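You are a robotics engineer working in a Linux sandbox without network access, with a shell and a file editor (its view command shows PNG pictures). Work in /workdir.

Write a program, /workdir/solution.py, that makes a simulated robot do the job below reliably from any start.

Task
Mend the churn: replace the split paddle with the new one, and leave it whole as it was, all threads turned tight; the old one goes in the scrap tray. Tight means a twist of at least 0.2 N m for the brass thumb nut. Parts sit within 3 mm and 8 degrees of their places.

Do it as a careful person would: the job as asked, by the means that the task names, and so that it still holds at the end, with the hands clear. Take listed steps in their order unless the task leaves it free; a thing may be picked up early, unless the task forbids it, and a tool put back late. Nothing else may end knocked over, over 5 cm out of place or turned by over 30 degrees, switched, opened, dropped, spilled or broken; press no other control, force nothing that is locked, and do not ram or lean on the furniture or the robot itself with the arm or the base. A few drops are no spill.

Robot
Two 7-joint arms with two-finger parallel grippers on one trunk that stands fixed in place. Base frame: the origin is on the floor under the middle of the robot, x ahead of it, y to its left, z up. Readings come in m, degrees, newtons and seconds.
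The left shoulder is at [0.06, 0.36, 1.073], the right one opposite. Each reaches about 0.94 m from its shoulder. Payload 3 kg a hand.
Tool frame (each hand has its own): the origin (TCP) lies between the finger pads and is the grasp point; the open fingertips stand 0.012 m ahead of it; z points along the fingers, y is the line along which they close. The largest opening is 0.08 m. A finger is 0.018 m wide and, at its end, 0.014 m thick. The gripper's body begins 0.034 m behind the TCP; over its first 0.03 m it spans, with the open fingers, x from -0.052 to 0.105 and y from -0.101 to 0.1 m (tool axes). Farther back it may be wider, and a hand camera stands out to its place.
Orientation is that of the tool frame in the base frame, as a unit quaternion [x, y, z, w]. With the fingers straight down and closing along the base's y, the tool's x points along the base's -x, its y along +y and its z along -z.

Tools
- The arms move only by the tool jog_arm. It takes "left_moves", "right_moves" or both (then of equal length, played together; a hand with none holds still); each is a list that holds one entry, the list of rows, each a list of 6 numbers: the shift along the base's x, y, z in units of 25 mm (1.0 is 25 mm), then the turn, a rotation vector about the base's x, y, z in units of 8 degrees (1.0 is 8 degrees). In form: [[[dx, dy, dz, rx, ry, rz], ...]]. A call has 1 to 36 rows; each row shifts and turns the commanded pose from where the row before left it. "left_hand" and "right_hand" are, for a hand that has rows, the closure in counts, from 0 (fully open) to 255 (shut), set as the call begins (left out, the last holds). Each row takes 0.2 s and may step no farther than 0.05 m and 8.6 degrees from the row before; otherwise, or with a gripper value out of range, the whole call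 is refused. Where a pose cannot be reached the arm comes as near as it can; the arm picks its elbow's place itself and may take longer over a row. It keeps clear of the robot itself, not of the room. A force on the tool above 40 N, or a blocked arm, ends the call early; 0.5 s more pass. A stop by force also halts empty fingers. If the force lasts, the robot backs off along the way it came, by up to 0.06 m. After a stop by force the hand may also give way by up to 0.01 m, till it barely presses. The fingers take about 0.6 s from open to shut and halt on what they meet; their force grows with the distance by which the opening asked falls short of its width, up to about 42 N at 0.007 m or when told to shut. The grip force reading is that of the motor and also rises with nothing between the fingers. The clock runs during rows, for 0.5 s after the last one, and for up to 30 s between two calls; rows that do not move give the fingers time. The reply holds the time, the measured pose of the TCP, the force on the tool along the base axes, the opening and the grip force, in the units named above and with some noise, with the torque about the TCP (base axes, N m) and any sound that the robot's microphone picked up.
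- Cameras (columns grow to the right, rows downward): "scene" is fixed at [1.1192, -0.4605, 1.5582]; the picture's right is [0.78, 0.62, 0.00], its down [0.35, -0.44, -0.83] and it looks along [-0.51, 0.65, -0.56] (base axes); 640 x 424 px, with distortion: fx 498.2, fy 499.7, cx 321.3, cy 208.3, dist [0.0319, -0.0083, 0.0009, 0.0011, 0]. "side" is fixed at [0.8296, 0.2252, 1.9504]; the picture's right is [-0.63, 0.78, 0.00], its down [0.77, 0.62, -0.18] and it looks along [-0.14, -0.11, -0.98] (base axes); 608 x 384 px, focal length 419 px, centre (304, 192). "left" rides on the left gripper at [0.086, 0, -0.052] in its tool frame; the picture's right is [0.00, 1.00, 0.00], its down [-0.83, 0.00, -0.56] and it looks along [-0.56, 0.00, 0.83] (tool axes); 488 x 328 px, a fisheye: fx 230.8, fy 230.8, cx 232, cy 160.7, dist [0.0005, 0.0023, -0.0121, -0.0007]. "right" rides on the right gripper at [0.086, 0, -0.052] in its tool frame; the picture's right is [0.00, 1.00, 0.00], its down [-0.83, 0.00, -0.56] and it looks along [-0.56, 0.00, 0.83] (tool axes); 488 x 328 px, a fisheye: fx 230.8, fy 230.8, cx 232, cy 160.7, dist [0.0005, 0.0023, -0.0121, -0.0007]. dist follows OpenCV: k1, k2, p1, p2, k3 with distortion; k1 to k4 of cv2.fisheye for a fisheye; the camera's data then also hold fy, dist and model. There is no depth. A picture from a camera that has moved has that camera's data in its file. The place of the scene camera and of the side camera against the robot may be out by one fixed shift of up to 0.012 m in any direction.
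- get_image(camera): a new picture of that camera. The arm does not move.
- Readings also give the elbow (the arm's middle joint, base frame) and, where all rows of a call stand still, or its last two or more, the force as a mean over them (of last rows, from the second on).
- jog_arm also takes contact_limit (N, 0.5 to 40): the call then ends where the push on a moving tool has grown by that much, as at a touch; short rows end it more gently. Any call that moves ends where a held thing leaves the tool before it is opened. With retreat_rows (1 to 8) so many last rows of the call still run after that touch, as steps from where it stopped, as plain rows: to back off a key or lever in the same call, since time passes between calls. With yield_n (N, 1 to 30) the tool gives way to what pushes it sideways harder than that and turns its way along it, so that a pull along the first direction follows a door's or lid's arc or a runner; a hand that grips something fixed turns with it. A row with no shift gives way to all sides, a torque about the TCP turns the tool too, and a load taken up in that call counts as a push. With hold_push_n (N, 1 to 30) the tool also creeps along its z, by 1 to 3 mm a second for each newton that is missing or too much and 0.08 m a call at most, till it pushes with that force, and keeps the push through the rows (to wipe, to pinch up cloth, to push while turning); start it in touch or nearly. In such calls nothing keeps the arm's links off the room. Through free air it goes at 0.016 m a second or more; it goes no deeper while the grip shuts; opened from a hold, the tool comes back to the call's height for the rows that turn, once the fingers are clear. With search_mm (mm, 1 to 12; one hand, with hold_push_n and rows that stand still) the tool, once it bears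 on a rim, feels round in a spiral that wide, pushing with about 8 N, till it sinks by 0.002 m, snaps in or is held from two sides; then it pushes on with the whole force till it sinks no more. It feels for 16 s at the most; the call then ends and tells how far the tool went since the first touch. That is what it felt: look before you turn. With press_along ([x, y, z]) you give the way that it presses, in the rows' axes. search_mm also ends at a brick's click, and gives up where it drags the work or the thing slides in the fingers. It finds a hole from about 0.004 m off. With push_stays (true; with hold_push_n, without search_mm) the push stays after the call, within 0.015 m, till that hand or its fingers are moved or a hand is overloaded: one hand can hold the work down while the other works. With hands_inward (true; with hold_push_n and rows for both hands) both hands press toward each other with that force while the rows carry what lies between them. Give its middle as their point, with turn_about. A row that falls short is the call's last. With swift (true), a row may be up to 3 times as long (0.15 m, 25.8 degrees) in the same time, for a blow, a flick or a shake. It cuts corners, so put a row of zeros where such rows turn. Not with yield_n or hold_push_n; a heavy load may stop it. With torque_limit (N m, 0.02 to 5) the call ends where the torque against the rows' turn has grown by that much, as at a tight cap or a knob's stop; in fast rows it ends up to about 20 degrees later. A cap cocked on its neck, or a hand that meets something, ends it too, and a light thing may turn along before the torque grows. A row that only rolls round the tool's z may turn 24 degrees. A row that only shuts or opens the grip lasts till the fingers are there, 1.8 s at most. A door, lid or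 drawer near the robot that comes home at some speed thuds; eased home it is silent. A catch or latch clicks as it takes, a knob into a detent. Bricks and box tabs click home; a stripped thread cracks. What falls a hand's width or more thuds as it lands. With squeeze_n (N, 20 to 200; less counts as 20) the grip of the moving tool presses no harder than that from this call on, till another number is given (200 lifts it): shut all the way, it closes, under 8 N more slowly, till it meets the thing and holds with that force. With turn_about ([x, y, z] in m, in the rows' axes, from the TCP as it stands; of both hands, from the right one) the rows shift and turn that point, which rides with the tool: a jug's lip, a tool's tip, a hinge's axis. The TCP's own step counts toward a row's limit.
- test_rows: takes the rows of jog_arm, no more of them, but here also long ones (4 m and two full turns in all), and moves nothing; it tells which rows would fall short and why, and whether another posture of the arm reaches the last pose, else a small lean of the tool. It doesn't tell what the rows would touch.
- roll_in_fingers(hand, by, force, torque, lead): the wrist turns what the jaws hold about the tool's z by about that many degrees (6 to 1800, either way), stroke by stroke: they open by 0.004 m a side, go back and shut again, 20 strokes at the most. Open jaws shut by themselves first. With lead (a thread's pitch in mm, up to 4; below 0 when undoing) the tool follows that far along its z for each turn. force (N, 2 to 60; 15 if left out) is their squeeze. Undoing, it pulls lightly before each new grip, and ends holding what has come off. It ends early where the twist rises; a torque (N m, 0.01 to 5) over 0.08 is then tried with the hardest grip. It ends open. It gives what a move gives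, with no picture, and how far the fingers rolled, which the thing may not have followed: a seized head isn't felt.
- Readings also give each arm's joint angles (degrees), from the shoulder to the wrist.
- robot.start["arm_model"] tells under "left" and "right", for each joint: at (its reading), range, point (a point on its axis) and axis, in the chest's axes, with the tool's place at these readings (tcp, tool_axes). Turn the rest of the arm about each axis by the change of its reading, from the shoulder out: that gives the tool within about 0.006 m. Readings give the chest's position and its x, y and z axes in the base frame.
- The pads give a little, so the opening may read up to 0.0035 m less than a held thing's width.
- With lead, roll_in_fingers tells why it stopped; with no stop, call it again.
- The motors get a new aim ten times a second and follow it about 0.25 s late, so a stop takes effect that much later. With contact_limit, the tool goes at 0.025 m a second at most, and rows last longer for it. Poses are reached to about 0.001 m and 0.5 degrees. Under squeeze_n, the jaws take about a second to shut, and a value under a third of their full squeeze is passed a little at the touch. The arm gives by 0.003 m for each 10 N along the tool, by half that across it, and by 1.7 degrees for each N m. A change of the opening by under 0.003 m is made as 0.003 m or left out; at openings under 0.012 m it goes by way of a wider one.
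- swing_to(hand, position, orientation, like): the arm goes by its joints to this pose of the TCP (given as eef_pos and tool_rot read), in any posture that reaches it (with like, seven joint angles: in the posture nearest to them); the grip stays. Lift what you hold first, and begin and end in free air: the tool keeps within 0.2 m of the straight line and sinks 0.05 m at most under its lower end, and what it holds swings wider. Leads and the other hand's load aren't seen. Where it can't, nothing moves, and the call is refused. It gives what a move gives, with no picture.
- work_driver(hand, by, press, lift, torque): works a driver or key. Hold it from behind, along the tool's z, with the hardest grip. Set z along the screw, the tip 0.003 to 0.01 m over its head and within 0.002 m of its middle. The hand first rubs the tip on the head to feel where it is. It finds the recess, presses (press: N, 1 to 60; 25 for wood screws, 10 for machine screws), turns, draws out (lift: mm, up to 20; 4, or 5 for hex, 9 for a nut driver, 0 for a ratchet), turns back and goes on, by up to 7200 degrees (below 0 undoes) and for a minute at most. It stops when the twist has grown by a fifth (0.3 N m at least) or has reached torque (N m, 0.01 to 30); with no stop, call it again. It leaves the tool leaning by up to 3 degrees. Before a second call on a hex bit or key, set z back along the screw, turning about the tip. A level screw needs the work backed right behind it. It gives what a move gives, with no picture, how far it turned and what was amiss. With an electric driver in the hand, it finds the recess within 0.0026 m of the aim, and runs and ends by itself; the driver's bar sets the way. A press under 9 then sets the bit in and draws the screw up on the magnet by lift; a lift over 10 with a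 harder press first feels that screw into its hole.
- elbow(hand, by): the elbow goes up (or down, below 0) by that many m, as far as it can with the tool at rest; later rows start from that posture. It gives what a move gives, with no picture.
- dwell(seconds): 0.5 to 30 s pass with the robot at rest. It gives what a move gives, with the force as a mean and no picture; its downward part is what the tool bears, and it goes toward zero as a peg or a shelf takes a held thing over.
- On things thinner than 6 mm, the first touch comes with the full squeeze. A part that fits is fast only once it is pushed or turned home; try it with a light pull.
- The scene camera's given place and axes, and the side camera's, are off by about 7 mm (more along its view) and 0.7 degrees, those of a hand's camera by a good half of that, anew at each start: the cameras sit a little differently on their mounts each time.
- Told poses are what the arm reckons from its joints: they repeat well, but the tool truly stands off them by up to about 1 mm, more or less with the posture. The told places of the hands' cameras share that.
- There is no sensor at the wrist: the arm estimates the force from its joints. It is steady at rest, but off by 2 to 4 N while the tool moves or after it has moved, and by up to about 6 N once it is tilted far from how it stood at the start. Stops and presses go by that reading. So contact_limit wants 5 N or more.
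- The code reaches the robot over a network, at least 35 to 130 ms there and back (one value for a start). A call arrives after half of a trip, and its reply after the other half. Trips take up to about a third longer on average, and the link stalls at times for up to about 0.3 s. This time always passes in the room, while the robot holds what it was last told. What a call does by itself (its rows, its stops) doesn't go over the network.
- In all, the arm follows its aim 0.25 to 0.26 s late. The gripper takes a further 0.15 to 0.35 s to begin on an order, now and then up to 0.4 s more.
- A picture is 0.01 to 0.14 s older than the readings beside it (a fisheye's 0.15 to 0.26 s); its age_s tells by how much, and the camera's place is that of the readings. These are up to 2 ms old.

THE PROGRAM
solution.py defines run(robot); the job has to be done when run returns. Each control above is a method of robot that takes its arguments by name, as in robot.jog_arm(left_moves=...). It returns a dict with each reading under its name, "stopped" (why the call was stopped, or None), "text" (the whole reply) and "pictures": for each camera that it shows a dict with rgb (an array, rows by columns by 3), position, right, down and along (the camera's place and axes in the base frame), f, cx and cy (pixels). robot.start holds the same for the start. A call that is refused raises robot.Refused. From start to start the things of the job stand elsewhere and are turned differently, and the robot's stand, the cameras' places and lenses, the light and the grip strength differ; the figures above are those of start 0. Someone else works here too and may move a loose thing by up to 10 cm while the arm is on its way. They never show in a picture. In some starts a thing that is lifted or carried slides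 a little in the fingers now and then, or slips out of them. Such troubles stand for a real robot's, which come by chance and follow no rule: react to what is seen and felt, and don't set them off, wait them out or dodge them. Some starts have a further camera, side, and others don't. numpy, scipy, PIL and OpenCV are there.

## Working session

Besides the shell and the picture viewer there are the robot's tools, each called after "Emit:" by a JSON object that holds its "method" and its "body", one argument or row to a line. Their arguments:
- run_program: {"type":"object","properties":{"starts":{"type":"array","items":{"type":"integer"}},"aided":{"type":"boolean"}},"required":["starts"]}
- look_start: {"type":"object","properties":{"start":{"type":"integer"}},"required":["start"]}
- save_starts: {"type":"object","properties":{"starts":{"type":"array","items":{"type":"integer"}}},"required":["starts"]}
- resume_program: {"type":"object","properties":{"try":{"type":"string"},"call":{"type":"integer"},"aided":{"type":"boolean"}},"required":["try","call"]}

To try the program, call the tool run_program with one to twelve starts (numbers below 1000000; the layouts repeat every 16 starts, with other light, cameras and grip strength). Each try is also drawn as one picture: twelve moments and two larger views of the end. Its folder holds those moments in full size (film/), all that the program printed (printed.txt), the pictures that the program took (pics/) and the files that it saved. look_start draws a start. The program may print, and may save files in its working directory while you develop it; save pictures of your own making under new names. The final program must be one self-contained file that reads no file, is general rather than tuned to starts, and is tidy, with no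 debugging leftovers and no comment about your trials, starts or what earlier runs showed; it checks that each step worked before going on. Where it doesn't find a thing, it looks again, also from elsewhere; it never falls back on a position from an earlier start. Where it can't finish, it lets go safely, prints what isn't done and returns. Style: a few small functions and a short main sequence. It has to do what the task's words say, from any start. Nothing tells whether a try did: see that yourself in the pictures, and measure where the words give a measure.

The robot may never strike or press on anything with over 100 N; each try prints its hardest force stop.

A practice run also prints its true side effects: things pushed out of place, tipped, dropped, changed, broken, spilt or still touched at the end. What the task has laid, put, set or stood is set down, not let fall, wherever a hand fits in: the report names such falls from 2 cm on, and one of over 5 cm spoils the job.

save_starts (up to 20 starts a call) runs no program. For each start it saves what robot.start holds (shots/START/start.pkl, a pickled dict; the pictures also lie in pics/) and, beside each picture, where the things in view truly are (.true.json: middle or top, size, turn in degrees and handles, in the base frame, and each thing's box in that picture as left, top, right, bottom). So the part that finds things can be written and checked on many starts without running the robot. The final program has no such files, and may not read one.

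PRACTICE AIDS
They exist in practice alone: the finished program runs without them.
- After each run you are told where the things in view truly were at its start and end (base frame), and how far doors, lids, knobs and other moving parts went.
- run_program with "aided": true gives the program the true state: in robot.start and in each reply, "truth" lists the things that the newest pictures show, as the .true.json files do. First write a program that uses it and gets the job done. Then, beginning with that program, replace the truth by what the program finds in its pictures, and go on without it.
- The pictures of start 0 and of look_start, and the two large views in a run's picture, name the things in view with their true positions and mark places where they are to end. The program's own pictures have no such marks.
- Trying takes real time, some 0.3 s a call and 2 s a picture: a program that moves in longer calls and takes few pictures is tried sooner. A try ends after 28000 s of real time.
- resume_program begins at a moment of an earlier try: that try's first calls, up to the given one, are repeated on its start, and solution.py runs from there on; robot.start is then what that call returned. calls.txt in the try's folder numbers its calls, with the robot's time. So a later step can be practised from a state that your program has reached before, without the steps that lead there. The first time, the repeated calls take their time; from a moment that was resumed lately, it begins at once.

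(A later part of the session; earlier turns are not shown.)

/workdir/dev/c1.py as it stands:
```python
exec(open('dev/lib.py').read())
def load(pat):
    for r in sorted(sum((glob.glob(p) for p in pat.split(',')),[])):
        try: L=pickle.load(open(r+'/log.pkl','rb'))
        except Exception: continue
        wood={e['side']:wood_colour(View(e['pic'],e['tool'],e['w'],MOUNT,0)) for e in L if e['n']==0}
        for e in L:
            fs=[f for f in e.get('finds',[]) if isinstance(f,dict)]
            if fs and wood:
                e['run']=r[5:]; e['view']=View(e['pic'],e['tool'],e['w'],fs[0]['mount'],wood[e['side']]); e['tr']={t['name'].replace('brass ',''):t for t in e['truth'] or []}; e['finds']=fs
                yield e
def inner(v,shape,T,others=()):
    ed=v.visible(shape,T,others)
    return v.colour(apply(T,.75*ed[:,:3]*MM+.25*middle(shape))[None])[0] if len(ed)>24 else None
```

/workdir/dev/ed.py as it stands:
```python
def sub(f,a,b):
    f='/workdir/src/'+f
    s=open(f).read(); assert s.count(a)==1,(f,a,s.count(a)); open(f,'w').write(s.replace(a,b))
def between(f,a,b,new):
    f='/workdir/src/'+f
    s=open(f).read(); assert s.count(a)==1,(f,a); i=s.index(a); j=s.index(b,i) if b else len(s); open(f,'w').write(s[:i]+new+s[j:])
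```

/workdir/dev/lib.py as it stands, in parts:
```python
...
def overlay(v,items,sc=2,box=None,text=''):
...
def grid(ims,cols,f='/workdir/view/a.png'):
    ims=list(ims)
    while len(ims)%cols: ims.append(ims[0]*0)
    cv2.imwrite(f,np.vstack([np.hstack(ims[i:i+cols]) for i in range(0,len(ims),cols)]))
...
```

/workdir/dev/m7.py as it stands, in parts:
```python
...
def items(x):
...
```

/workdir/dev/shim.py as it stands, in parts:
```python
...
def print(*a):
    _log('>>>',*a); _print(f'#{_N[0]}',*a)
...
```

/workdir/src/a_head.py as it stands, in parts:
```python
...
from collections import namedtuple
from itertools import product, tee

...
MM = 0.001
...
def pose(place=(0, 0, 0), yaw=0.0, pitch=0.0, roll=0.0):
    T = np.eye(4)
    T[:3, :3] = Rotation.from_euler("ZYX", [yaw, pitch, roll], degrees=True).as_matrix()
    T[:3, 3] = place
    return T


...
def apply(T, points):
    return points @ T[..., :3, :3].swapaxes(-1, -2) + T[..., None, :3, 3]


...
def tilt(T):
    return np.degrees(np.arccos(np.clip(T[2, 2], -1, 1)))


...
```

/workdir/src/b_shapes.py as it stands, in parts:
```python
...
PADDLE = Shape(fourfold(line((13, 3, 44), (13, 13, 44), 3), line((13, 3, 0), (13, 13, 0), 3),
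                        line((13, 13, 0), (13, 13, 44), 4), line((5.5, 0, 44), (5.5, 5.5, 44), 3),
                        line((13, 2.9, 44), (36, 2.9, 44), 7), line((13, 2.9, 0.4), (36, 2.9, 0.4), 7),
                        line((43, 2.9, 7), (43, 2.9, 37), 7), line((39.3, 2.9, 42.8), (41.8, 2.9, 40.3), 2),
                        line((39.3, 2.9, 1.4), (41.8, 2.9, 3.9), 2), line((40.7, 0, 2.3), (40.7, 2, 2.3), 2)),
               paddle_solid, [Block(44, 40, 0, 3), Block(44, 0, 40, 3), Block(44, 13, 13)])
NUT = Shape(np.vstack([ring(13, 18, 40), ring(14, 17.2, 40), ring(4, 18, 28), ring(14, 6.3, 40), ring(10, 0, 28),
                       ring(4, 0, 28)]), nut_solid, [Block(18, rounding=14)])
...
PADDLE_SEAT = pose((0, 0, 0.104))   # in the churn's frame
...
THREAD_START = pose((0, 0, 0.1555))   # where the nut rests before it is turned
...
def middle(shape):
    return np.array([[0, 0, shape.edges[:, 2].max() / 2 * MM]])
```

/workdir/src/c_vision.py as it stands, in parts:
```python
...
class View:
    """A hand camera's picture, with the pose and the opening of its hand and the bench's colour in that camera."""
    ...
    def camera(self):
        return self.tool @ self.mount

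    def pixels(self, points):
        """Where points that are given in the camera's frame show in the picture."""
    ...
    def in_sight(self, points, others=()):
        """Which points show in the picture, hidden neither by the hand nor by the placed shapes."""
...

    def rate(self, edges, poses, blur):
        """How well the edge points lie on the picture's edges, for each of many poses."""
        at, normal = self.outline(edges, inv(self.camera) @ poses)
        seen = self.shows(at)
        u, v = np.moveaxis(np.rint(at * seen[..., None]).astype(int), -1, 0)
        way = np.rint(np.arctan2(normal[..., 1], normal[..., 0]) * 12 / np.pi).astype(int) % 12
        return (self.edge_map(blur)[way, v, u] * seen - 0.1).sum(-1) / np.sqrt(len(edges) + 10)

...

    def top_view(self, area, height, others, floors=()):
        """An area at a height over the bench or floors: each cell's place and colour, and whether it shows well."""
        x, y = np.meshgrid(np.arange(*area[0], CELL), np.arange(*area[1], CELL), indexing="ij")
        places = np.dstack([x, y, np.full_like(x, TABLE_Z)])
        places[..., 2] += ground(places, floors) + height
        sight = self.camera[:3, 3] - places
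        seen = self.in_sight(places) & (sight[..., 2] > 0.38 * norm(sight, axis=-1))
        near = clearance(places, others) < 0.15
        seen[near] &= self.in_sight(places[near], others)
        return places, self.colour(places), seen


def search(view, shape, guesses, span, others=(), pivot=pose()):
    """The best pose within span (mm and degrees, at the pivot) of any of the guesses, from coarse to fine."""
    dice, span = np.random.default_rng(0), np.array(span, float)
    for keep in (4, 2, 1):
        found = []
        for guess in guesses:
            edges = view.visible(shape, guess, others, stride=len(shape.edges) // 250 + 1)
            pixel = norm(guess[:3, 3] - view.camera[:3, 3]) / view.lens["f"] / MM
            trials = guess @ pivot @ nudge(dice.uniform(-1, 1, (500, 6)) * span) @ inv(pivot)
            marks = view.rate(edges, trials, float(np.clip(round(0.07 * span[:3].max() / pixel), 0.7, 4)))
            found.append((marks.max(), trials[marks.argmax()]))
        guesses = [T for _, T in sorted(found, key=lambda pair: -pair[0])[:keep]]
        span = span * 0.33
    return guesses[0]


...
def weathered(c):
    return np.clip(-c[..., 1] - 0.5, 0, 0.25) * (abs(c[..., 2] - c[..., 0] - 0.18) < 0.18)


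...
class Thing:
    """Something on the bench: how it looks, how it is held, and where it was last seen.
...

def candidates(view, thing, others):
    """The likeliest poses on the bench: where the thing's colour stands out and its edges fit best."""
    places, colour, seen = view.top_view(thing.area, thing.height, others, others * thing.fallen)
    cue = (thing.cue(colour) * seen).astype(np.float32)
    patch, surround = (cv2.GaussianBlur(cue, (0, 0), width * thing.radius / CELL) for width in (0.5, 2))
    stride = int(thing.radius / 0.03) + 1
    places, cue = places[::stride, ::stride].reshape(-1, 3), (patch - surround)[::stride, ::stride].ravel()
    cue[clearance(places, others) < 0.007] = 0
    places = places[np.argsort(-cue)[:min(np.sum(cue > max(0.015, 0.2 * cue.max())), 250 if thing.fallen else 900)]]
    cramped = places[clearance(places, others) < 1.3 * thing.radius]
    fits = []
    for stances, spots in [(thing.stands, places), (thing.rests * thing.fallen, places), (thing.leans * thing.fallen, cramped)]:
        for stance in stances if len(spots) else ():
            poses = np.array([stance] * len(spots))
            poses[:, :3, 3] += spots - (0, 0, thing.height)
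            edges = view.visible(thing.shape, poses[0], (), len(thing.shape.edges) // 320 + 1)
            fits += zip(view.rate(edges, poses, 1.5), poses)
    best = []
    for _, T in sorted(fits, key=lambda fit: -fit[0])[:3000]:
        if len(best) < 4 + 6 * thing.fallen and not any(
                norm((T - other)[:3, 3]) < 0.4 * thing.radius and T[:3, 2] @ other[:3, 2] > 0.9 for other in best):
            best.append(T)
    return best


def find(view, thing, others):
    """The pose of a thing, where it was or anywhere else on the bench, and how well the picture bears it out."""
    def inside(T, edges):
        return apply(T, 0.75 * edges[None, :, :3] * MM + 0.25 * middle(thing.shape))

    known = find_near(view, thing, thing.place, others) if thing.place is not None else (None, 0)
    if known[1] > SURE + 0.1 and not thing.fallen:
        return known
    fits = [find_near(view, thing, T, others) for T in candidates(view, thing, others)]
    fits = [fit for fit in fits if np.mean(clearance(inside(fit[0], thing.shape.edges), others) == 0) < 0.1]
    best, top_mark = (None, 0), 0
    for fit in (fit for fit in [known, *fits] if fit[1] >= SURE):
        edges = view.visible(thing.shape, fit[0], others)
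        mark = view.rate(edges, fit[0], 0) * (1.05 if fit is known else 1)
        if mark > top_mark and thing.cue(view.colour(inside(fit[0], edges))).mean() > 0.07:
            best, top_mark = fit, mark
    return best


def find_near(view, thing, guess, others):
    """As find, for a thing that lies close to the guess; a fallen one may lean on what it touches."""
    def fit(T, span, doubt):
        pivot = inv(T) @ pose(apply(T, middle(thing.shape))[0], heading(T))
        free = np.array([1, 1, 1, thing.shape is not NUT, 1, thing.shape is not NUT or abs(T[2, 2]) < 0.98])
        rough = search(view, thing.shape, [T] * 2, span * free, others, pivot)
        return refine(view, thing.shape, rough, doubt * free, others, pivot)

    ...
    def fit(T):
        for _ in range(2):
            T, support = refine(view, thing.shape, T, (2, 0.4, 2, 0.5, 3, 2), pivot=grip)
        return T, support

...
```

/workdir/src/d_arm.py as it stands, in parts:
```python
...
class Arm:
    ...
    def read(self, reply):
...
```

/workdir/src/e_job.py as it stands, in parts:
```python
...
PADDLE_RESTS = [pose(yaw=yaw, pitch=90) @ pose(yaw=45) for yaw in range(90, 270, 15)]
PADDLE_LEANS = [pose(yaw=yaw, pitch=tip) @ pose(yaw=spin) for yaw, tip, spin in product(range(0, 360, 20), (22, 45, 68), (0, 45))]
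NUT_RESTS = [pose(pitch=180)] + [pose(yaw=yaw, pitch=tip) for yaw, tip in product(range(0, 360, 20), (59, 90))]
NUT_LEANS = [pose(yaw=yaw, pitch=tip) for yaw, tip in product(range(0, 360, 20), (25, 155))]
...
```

View /workdir/view/a.png

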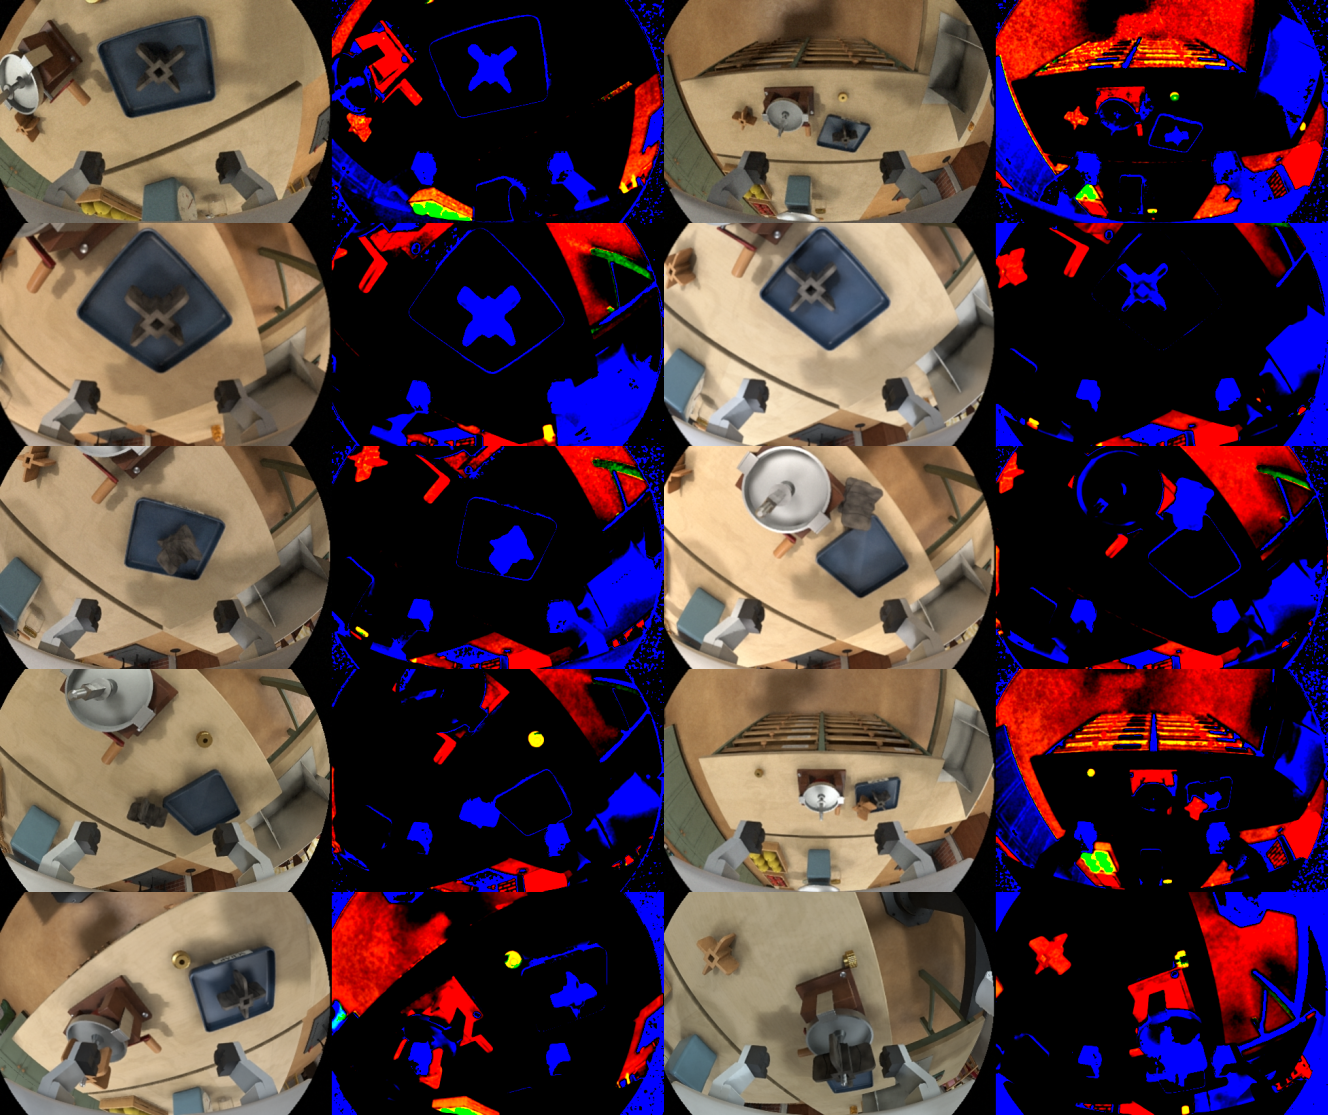

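```bash
cd /workdir && cat > dev/c7.py <<'E'
# dataset of fallen finds
exec(open('dev/c1.py').read())
D=[]; seen={}
for e in load('runs/021_*,runs/022_*,runs/024_*,runs/02[5-9]_*'):
    for f in e['finds']:
        name=f['thing']
        if f['f']!='find' or not f['fallen'] or name not in('split paddle','new paddle','thumb nut'): continue
        v=e['view']; others=[(n,T) for n,T in f['others']][:4]; t=e['tr'].get(name)
        if not t: break
        c=np.array(t['centre']); k=3 if 'paddle' in name else 1
        vis=v.in_sight(c+np.array([[0,0,.008],[.01,0,0],[-.01,0,0],[0,.01,0],[0,-.01,0]])*k,[(globals()[n],T) for n,T in others]).mean() if c[2]>.8 else 0
        key=(e['run'],name,tuple((c*200).round()) if c[2]>.8 else 0,vis>.7); seen[key]=seen.get(key,0)+1
        if seen[key]<=(4 if vis>.7 else 2): D.append(dict(run=e['run'],n=e['n'],name=name,args=(e['pic'],e['tool'],e['w'],v.mount,v.wood),others=others,area=f['area'],t=t,vis=vis))
        break
pickle.dump(D,open('/tmp/fall.pkl','wb')); import collections; print(collections.Counter((d['name'],d['vis']>.7) for d in D))
E
cat > dev/c8.py <<'E'
import sys,collections
from multiprocessing import Pool
exec(open('dev/lib.py').read())
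cv2.setNumThreads(1)
D=pickle.load(open('/tmp/fall.pkl','rb'))
def setup(d):
    cue={'split paddle':weathered,'new paddle':orange}.get(d['name'])
    th=Thing(d['name'],PADDLE,cue,.025,.035,range(0,90,15),PADDLE_RESTS,PADDLE_LEANS) if cue else Thing(d['name'],NUT,brassy,.01,.014,[0],NUT_RESTS,NUT_LEANS)
    th.area,th.fallen=d['area'],True; others=[(globals()[n],T) for n,T in d['others']]; c=np.array(d['t']['centre'])
    ch=others[0][1]; seat=ch@(PADDLE_SEAT if cue else THREAD_START); th.place=seat
    return View(*d['args']),th,others,c
def one(i):
    d=D[i]; v,th,others,c=setup(d); t=d['t']; t0=time.process_time()
    T,s=find(v,th,others); r=''
    if T is None: k='miss' if d['vis']>.7 else 'none'
    else:
        m=apply(T,middle(th.shape))[0]; fold=(lambda a:min(a,180-a)) if th.shape is PADDLE else (lambda a:a)
        k='FALSE' if norm(m-c)>.02 else 'ok' if abs(fold(tilt(T))-fold(t['tilt']))<9 and norm(m-c)<.009 else 'off'; r=f'{(m*1e3).round()} tilt {tilt(T):.0f} s {s:.2f} err {norm(m-c)*1e3:.1f}'
    return k,d['name'],f"{k} {i} {d['run']}#{d['n']} {d['name'][:5]} true {t['tilt']} d {norm(c-v.camera[:3,3]):.2f} vis {d['vis']:.1f} {r}",time.process_time()-t0,T,s
if __name__=='__main__' and sys.argv[1]!='show':
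    idx=[i for i,d in enumerate(D) if d['name'][0] in sys.argv[1]]
    R=Pool(2).map(one,idx,1)
    print(sorted(collections.Counter((r[1],r[0]) for r in R).items()),'cpu %.1f'%np.mean([r[3] for r in R]))
    print('ok supports',np.percentile([r[5] for r in R if r[0]=='ok'],(0,10,50,90)))
    for r in R:
        if r[0] not in('ok','none'): print(r[2])
elif __name__=='__main__':
    ims=[]
    for i in map(int,sys.argv[2:]):
        r=one(i); v,th,others,c=setup(D[i]); u=v.pixels(apply(inv(v.camera),c[None]))[0]
        if r[0]=='FALSE': u=v.pixels(apply(inv(v.camera)@r[4],middle(th.shape)))[0]
        x,y=int(np.clip(u[0]-75,0,338)),int(np.clip(u[1]-60,0,208))
        ims.append(overlay(v,[(th.shape,r[4],others)],2,(x,y,x+150,y+120),f'{i} {r[0]} {r[5]:.2f}'))
    grid(ims,4)
E
python3 dev/c7.py
python3 - <<'E'
exec(open('dev/ed.py').read())
sub('c_vision.py','''    def top_view(self''','''    def bringing_out(self, cue):
        """The same view with the outline of one colour added, and all that is far from this colour blurred away."""
        tint = np.clip(cue(np.log(self.image + 8) - self.wood) / 0.12, 0, 1).astype(np.float32)
        tint = cv2.morphologyEx(tint, cv2.MORPH_OPEN, np.ones((3, 3)))
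        near = cv2.GaussianBlur(cv2.dilate(tint, np.ones((9, 9))), (0, 0), 2)[..., None]
        view = copy(self)
        view.image = np.dstack([near * self.image + (1 - near) * cv2.GaussianBlur(self.image, (0, 0), 8),
                                30 * cv2.GaussianBlur(tint, (0, 0), 0.8)])
        view.edge_maps = {}
        return view

    def top_view(self''')
sub('a_head.py','from itertools','from copy import copy\nfrom itertools')
sub('c_vision.py','np.clip(-c[..., 1] - 0.5, 0, 0.25)','np.clip(-c[..., 1] - 0.42, 0, 0.25)')
sub('c_vision.py','def candidates(view, thing, others):','def candidates(view, lines, thing, others):')
sub('c_vision.py','fits += zip(view.rate(edges, poses, 1.5), poses)','fits += zip(lines.rate(edges, poses, view.blur(poses[0], 2.5)), poses)')
sub('c_vision.py','''            pixel = norm(guess[:3, 3] - view.camera[:3, 3]) / view.lens["f"] / MM
''','')
sub('c_vision.py','float(np.clip(round(0.07 * span[:3].max() / pixel), 0.7, 4)))','view.blur(guess, 0.07 * span[:3].max()))')
sub('c_vision.py','''    def rate(self''','''    def blur(self, T, size):
        """The blur of the edge map that goes with a size (mm) at this pose."""
        return float(np.clip(round(size * MM * self.lens["f"] / norm((T - self.camera)[:3, 3])), 0.7, 4))

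    def rate(self''')
sub('c_vision.py','''    known = find_near(view, thing, thing.place, others) if''','''    lines = view.bringing_out(thing.cue) if thing.fallen else view
    known = find_near(lines, thing, thing.place, others) if''')
sub('c_vision.py','find_near(view, thing, T, others) for T in candidates(view, thing, others)','find_near(lines, thing, T, others) for T in candidates(view, lines, thing, others)')
sub('c_vision.py','mark = view.rate(edges, fit[0], 0)','mark = lines.rate(edges, fit[0], 0)')
E
time python3 dev/c8.py snt
```

```text
Counter({('split paddle', np.True_): 41, ('thumb nut', np.True_): 37, ('thumb nut', False): 18, ('new paddle', np.True_): 18, ('split paddle', np.False_): 13, ('new paddle', np.False_): 4})
[(('new paddle', 'FALSE'), 2), (('new paddle', 'miss'), 7), (('new paddle', 'none'), 4), (('new paddle', 'off'), 1), (('new paddle', 'ok'), 8), (('split paddle', 'FALSE'), 11), (('split paddle', 'miss'), 11), (('split paddle', 'none'), 9), (('split paddle', 'off'), 3), (('split paddle', 'ok'), 20), (('thumb nut', 'FALSE'), 1), (('thumb nut', 'none'), 17), (('thumb nut', 'off'), 2), (('thumb nut', 'ok'), 35)] cpu 2.0
ok supports [0.5577 0.6602 0.8271 0.9028]
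FALSE 28 021_start5#89 thumb true 90 d 5.27 vis 0.0 [ 628. -422.  870.] tilt 180 s 0.93 err 5559.6
off 41 021_start9#60 thumb true 0 d 0.25 vis 1.0 [670. -44. 873.] tilt 25 s 0.60 err 4.2
FALSE 48 022_start24#74 split true 0 d 0.14 vis 0.8 [639. 656. 894.] tilt 90 s 0.67 err 465.7
miss 55 022_start30#77 split true 90 d 0.52 vis 0.8 
off 58 022_start38#102 thumb true 180 d 0.24 vis 1.0 [655. 322. 862.] tilt 19 s 0.70 err 7.2
miss 70 024_start0#108 new p true 0 d 0.51 vis 1.0 
FALSE 71 024_start0#110 new p true 0 d 0.74 vis 0.8 [ 760. -111.  893.] tilt 90 s 0.60 err 20.7
miss 74 024_start0#168 new p true 90 d 0.50 vis 1.0 
miss 76 024_start0#172 new p true 90 d 0.80 vis 1.0 
miss 77 024_start0#174 new p true 90 d 0.77 vis 1.0 
miss 79 024_start0#180 new p true 90 d 0.80 vis 1.0 
miss 84 024_start1#168 new p true 90 d 0.27 vis 1.0 
off 85 024_start1#170 new p true 90 d 0.54 vis 1.0 [793. 295. 908.] tilt 68 s 0.66 err 14.0
FALSE 86 024_start1#172 new p true 90 d 0.63 vis 1.0 [821. 328. 897.] tilt 45 s 0.56 err 36.8
miss 87 024_start1#174 new p true 90 d 0.17 vis 1.0 
FALSE 89 024_start2#79 split true 0 d 0.54 vis 1.0 [827. 215. 891.] tilt 46 s 0.60 err 25.3
miss 90 024_start2#81 split true 0 d 0.17 vis 1.0 
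off 91 024_start2#83 split true 0 d 0.54 vis 1.0 [798. 217. 893.] tilt 48 s 0.63 err 14.2
FALSE 92 024_start2#89 split true 0 d 0.30 vis 0.4 [825. -54. 893.] tilt 90 s 0.59 err 282.1
miss 94 024_start3#75 split true 90 d 0.27 vis 1.0 
FALSE 95 024_start3#77 split true 90 d 0.16 vis 1.0 [699. 156. 990.] tilt 11 s 0.74 err 228.0
FALSE 99 024_start3#127 split true 90 d 0.21 vis 0.6 [773. 295. 897.] tilt 45 s 0.63 err 65.5
miss 100 024_start4#76 split true 90 d 0.24 vis 1.0 
miss 102 024_start4#80 split true 90 d 0.14 vis 1.0 
miss 103 024_start4#82 split true 90 d 0.42 vis 1.0 
off 106 024_start5#76 split true 27 d 0.57 vis 1.0 [852. 241. 892.] tilt 40 s 0.71 err 6.3
off 108 024_start5#80 split true 27 d 0.57 vis 1.0 [847. 240. 895.] tilt 40 s 0.70 err 3.7
miss 109 024_start6#77 split true 0 d 0.23 vis 1.0 
miss 111 024_start6#81 split true 0 d 0.16 vis 1.0 
FALSE 112 024_start6#83 split true 0 d 0.16 vis 1.0 [770. 399. 902.] tilt 43 s 0.55 err 27.2
FALSE 120 024_start8#78 split true 0 d 0.49 vis 1.0 [671. 400. 902.] tilt 51 s 0.60 err 35.9
FALSE 121 024_start8#80 split true 0 d 0.17 vis 1.0 [635. 667. 892.] tilt 90 s 0.57 err 287.6
FALSE 122 024_start8#82 split true 0 d 0.39 vis 1.0 [668. 476. 893.] tilt 26 s 0.57 err 99.2
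FALSE 123 024_start8#88 split true 0 d 0.28 vis 0.0 [661. 468. 899.] tilt 56 s 0.56 err 90.0
miss 125 024_start9#73 split true 0 d 0.22 vis 1.0 
miss 126 024_start9#75 split true 0 d 0.16 vis 1.0 
miss 127 024_start9#77 split true 0 d 0.17 vis 1.0 
FALSE 129 024_start9#128 split true 0 d 0.28 vis 0.2 [740. 160. 894.] tilt 103 s 0.57 err 42.3
real	2m14.167s
user	4m14.228s
sys	0m7.568s
```

```bash
cd /workdir; wc -l src/*.py; cat src/a_head.py src/b_shapes.py
```

```text
   80 src/a_head.py
  143 src/b_shapes.py
  317 src/c_vision.py
  200 src/d_arm.py
  499 src/e_job.py
 1239 total
"""Mend the churn: undo the thumb nut, scrap the split paddle, fit the new one and turn the nut tight.

The parts are found by laying edge models over the hand cameras' pictures.
Poses are 4 x 4 matrices in the base frame; a part's origin is the middle of its foot.
"""
from collections import namedtuple
from copy import copy
from itertools import product, tee

import cv2
import numpy as np
from numpy.linalg import inv, norm
from scipy.spatial.transform import Rotation

MM = 0.001
TABLE_Z = 0.86
WORKSPACE = np.array([(0.50, 0.95), (-0.40, 0.50)])   # the x and y range in which the churn is looked for
MID_BENCH = np.array([(0.64, 0.92), (-0.30, 0.50)])   # mostly bare wood, wherever the churn stands
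BENCH = np.array([(-0.10, 0.30), (-0.46, 0.46)])      # the bench's top, counted from the churn


class Trouble(Exception):
    """A step that cannot be finished."""


class OutOfReach(Trouble):
    """A thing lies where neither hand gets at it."""


class Slipped(Trouble):
    """The thing that was carried has left the fingers."""


# ---------------------------------------------------------------- poses

def pose(place=(0, 0, 0), yaw=0.0, pitch=0.0, roll=0.0):
    T = np.eye(4)
    T[:3, :3] = Rotation.from_euler("ZYX", [yaw, pitch, roll], degrees=True).as_matrix()
    T[:3, 3] = place
    return T


def nudge(steps):
    """Poses from rows of a shift (mm) and a rotation vector (degrees)."""
    steps = np.asarray(steps, float)
    T = np.tile(np.eye(4), steps.shape[:-1] + (1, 1))
    T[..., :3, :3] = Rotation.from_rotvec(steps[..., 3:], degrees=True).as_matrix()
    T[..., :3, 3] = steps[..., :3] * MM
    return T


def apply(T, points):
    return points @ T[..., :3, :3].swapaxes(-1, -2) + T[..., None, :3, 3]


def raised(T, height):
    return pose((0, 0, height)) @ T


def heading(T):
    """The yaw of a pose, read from its y axis so that a pitch leaves it as it is."""
    return np.degrees(np.arctan2(-T[0, 1], T[1, 1]))


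def tilt(T):
    return np.degrees(np.arccos(np.clip(T[2, 2], -1, 1)))


def turn_between(A, B):
    """The rotation vector, in degrees about the base's axes, that takes A to B."""
    return Rotation.from_matrix(B[:3, :3] @ A[:3, :3].T).as_rotvec(degrees=True)


def close(A, B, distance, angle):
    return norm(A[:3, 3] - B[:3, 3]) < distance and norm(turn_between(A, B)) < angle


DOWN = pose(pitch=180)   # fingers straight down, the camera on the robot's side


# ---------------------------------------------------------------- shapes (in mm)

# edges: rows of a point and its edge's direction; solid: a test for inside; bulk: the blocks to keep clear of.
Shape = namedtuple("Shape", "edges solid bulk", defaults=[()])
# A rectangle with these half sides, widened by the rounding and hollow up to the bore.
Block = namedtuple("Block", "top length width rounding x y bottom bore", defaults=[0] * 7)


def line(a, b, count):
    a, b = np.array(a, float), np.array(b, float)
    share = np.linspace(0.1, 0.9, count)[:, None]
    return np.hstack([a + (b - a) * share, np.tile((b - a) / norm(b - a), (count, 1))])


def ring(radius, z, count):
    angle = np.arange(count) * 2 * np.pi / count
    c, s, level = np.cos(angle), np.sin(angle), np.zeros(count)
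    return np.c_[radius * c, radius * s, level + z, -s, c, level]


def mirrored(axes, *edges):
    """The edges with their mirror images across each of the named axes."""
    edges = np.vstack(edges)
    for axis in axes:
        edges = np.vstack([edges, edges * np.tile([-1 if name == axis else 1 for name in "xyz"], 2)])
    return edges


def fourfold(*edges):
    edges = mirrored("xy", *edges)
    return np.vstack([edges, edges[:, [1, 0, 2, 4, 3, 5]]])


def paddle_solid(x, y, z):
    near, far = np.minimum(abs(x), abs(y)), np.maximum(abs(x), abs(y))
    corner = np.hypot(np.maximum(far - 35, 0), np.maximum(abs(z - 22) - 14, 0))
    return (far > 5.8) & ((far < 12.6) & (abs(z - 22) < 21.6) | (near < 2.5) & (corner < 7.2))


def nut_solid(x, y, z):
    radius = np.hypot(x, y)
    return (abs(z - 9) < 8.75) & (radius > 4.3) & (radius < np.interp(z, (5.5, 6.3, 17.2, 18), (9.7, 13.7, 13.7, 12.7)))


def churn_solid(x, y, z):
    handle = (x > 66) & (x < 106) & (np.hypot(y - 56, z - 45) < 7)
    x, y, radius = abs(x), abs(y), np.hypot(x, y)
    lid = (radius < 51.8) & (z > 72.3) & (z < np.where(radius > 49.3, 85.7, 75))
    clamps = (x < 12) & (y > 46.6) & (y < 62.8) & (abs(z - 87) < 1.3)
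    posts = (x < 35) & (y > 35) & (y < 62) & (z < 72)
    return handle | lid | clamps | posts | (np.maximum(x, y) < 4.5) & (z < 160)


def tray_solid(x, y, z):
    return (abs(x) < 79) & (abs(y) < 69) & (z < np.where((abs(x) > 75) | (abs(y) > 65), 21, 3))


def hand_shape(opening):
    """The dark finger pads, and all of the hand that the camera cannot see past."""
    gap = opening / MM / 2

    def solid(x, y, z):
        out, flare = abs(y) - gap, np.clip(-8 - z, 0, 14)
        fingers = (abs(x) < 10) & (z < 10.5) & (z > -36) & (out > 0.7 * flare - 0.5) & (out < 15.5 + flare)
        return fingers | (abs(x) < 22) & (z < -33) & (z > -100)

    return Shape(mirrored("y", line((9.4, gap + 1, 8.2), (9.4, gap + 9.4, 8.2), 8),
                          line((9.4, gap + 9.4, -5), (9.4, gap + 9.4, 8.2), 12),
                          line((-7.6, gap + 1, -7.05), (-7.6, gap + 8.15, -7.05), 7),
                          line((-7.6, gap + 8.15, -7.05), (9.4, gap + 8.15, -7.05), 10)), solid)


PADDLE = Shape(fourfold(line((13, 3, 44), (13, 13, 44), 3), line((13, 3, 0), (13, 13, 0), 3),
                        line((13, 13, 0), (13, 13, 44), 4), line((5.5, 0, 44), (5.5, 5.5, 44), 3),
                        line((13, 2.9, 44), (36, 2.9, 44), 7), line((13, 2.9, 0.4), (36, 2.9, 0.4), 7),
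                        line((43, 2.9, 7), (43, 2.9, 37), 7), line((39.3, 2.9, 42.8), (41.8, 2.9, 40.3), 2),
                        line((39.3, 2.9, 1.4), (41.8, 2.9, 3.9), 2), line((40.7, 0, 2.3), (40.7, 2, 2.3), 2)),
               paddle_solid, [Block(44, 40, 0, 3), Block(44, 0, 40, 3), Block(44, 13, 13)])
NUT = Shape(np.vstack([ring(13, 18, 40), ring(14, 17.2, 40), ring(4, 18, 28), ring(14, 6.3, 40), ring(10, 0, 28),
                       ring(4, 0, 28)]), nut_solid, [Block(18, rounding=14)])
CRANK = np.vstack([line((64, 48.5, 45), (107, 48.5, 45), 12), line((64, 63.5, 45), (107, 63.5, 45), 12),
                   line((107, 50, 45), (107, 62, 45), 4), line((63, 5, 48), (63, 47, 48), 10)])
CHURN = Shape(np.vstack([ring(52.2, 86, 64), ring(49, 86, 64), ring(52.2, 72, 64), CRANK, mirrored(
    "xy", line((12.3, 46.2, 88.7), (12.3, 63.2, 88.7), 5), line((0, 63.2, 88.7), (12.3, 63.2, 88.7), 3),
    line((0, 46.2, 88.7), (12.3, 46.2, 88.7), 3), line((50.3, 0, 10), (50.3, 75.1, 10), 12),
    line((0, 75.1, 10), (50.3, 75.1, 10), 8))]), churn_solid,
    [Block(10, 50, 75), Block(72, 35, 62), Block(75, rounding=53, bottom=70), Block(86, rounding=53, bottom=70, bore=49),
     Block(89, 13, 9.5, y=55.5), Block(89, 13, 9.5, y=-55.5), Block(80, rounding=10), Block(160, rounding=6),
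     Block(52, 0, 30, 7, 60, 28, bottom=36), Block(54, 18, 0, 9, 84, 56, bottom=36)])
TRAY = Shape(mirrored("xy", line((80, 0, 22), (80, 62, 22), 12), line((0, 70, 22), (72, 70, 22), 14),
                      line((80, 0, 1), (80, 62, 1), 12), line((0, 70, 1), (72, 70, 1), 14)),
             tray_solid, [Block(4, 80, 70), *[Block(22, 2.5, 70, x=x) for x in (-77.5, 77.5)],
                          *[Block(22, 80, 2.5, y=y) for y in (-67.5, 67.5)]])

PADDLE_SEAT = pose((0, 0, 0.104))   # in the churn's frame
NUT_SEAT = pose((0, 0, 0.148))
THREAD_START = pose((0, 0, 0.1555))   # where the nut rests before it is turned
PITCH = 1.25 * MM


def joined(*parts):
    """One shape from pairs of a shape and its pose; the poses only shift upward."""
    lifts = [(shape, T[2, 3] / MM) for shape, T in parts]
    return Shape(np.vstack([shape.edges + [0, 0, lift, 0, 0, 0] for shape, lift in lifts]),
                 lambda x, y, z: np.any([shape.solid(x, y, z - lift) for shape, lift in lifts], axis=0))


WHOLE_CHURN = joined((CHURN, pose()), (PADDLE, PADDLE_SEAT), (NUT, NUT_SEAT))


def blocks(points, placed):
    """For each block of the placed shapes: how far the points lie beside, above and below it."""
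    for shape, T in placed:
        x, y, z = np.moveaxis(apply(inv(T), points) / MM, -1, 0)
        for block in shape.bulk:
            off = np.hypot(np.maximum(abs(x - block.x) - block.length, 0), np.maximum(abs(y - block.y) - block.width, 0))
            yield np.maximum(off - block.rounding, block.bore - off) * MM, (z - block.top) * MM, (block.bottom - z) * MM


def clearance(points, placed):
    """How far each point is from the nearest of the placed shapes."""
    gap = np.full(points.shape[:-1], np.inf)
    for beside, above, below in blocks(points, placed):
        gap = np.minimum(gap, np.hypot(np.maximum(beside, 0), np.maximum(np.maximum(above, below), 0)))
    return gap


def ground(places, placed):
    """How high over these places of the bench a fallen thing would lie; the churn's lid is the highest floor."""
    level = np.zeros(places.shape[:-1])
    for beside, above, _ in blocks(places, placed):
        level = np.where((beside <= 0) & (-above < 0.078), np.maximum(level, -above), level)
    return level


def standing(shape, T):
    """The shape turned as in T, with its middle over the origin and its lowest point at height 0."""
    points = apply(T, shape.edges[:, :3] * MM)
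    return pose(-np.r_[apply(T, middle(shape))[0, :2], points[:, 2].min()]) @ T


def middle(shape):
    return np.array([[0, 0, shape.edges[:, 2].max() / 2 * MM]])
```

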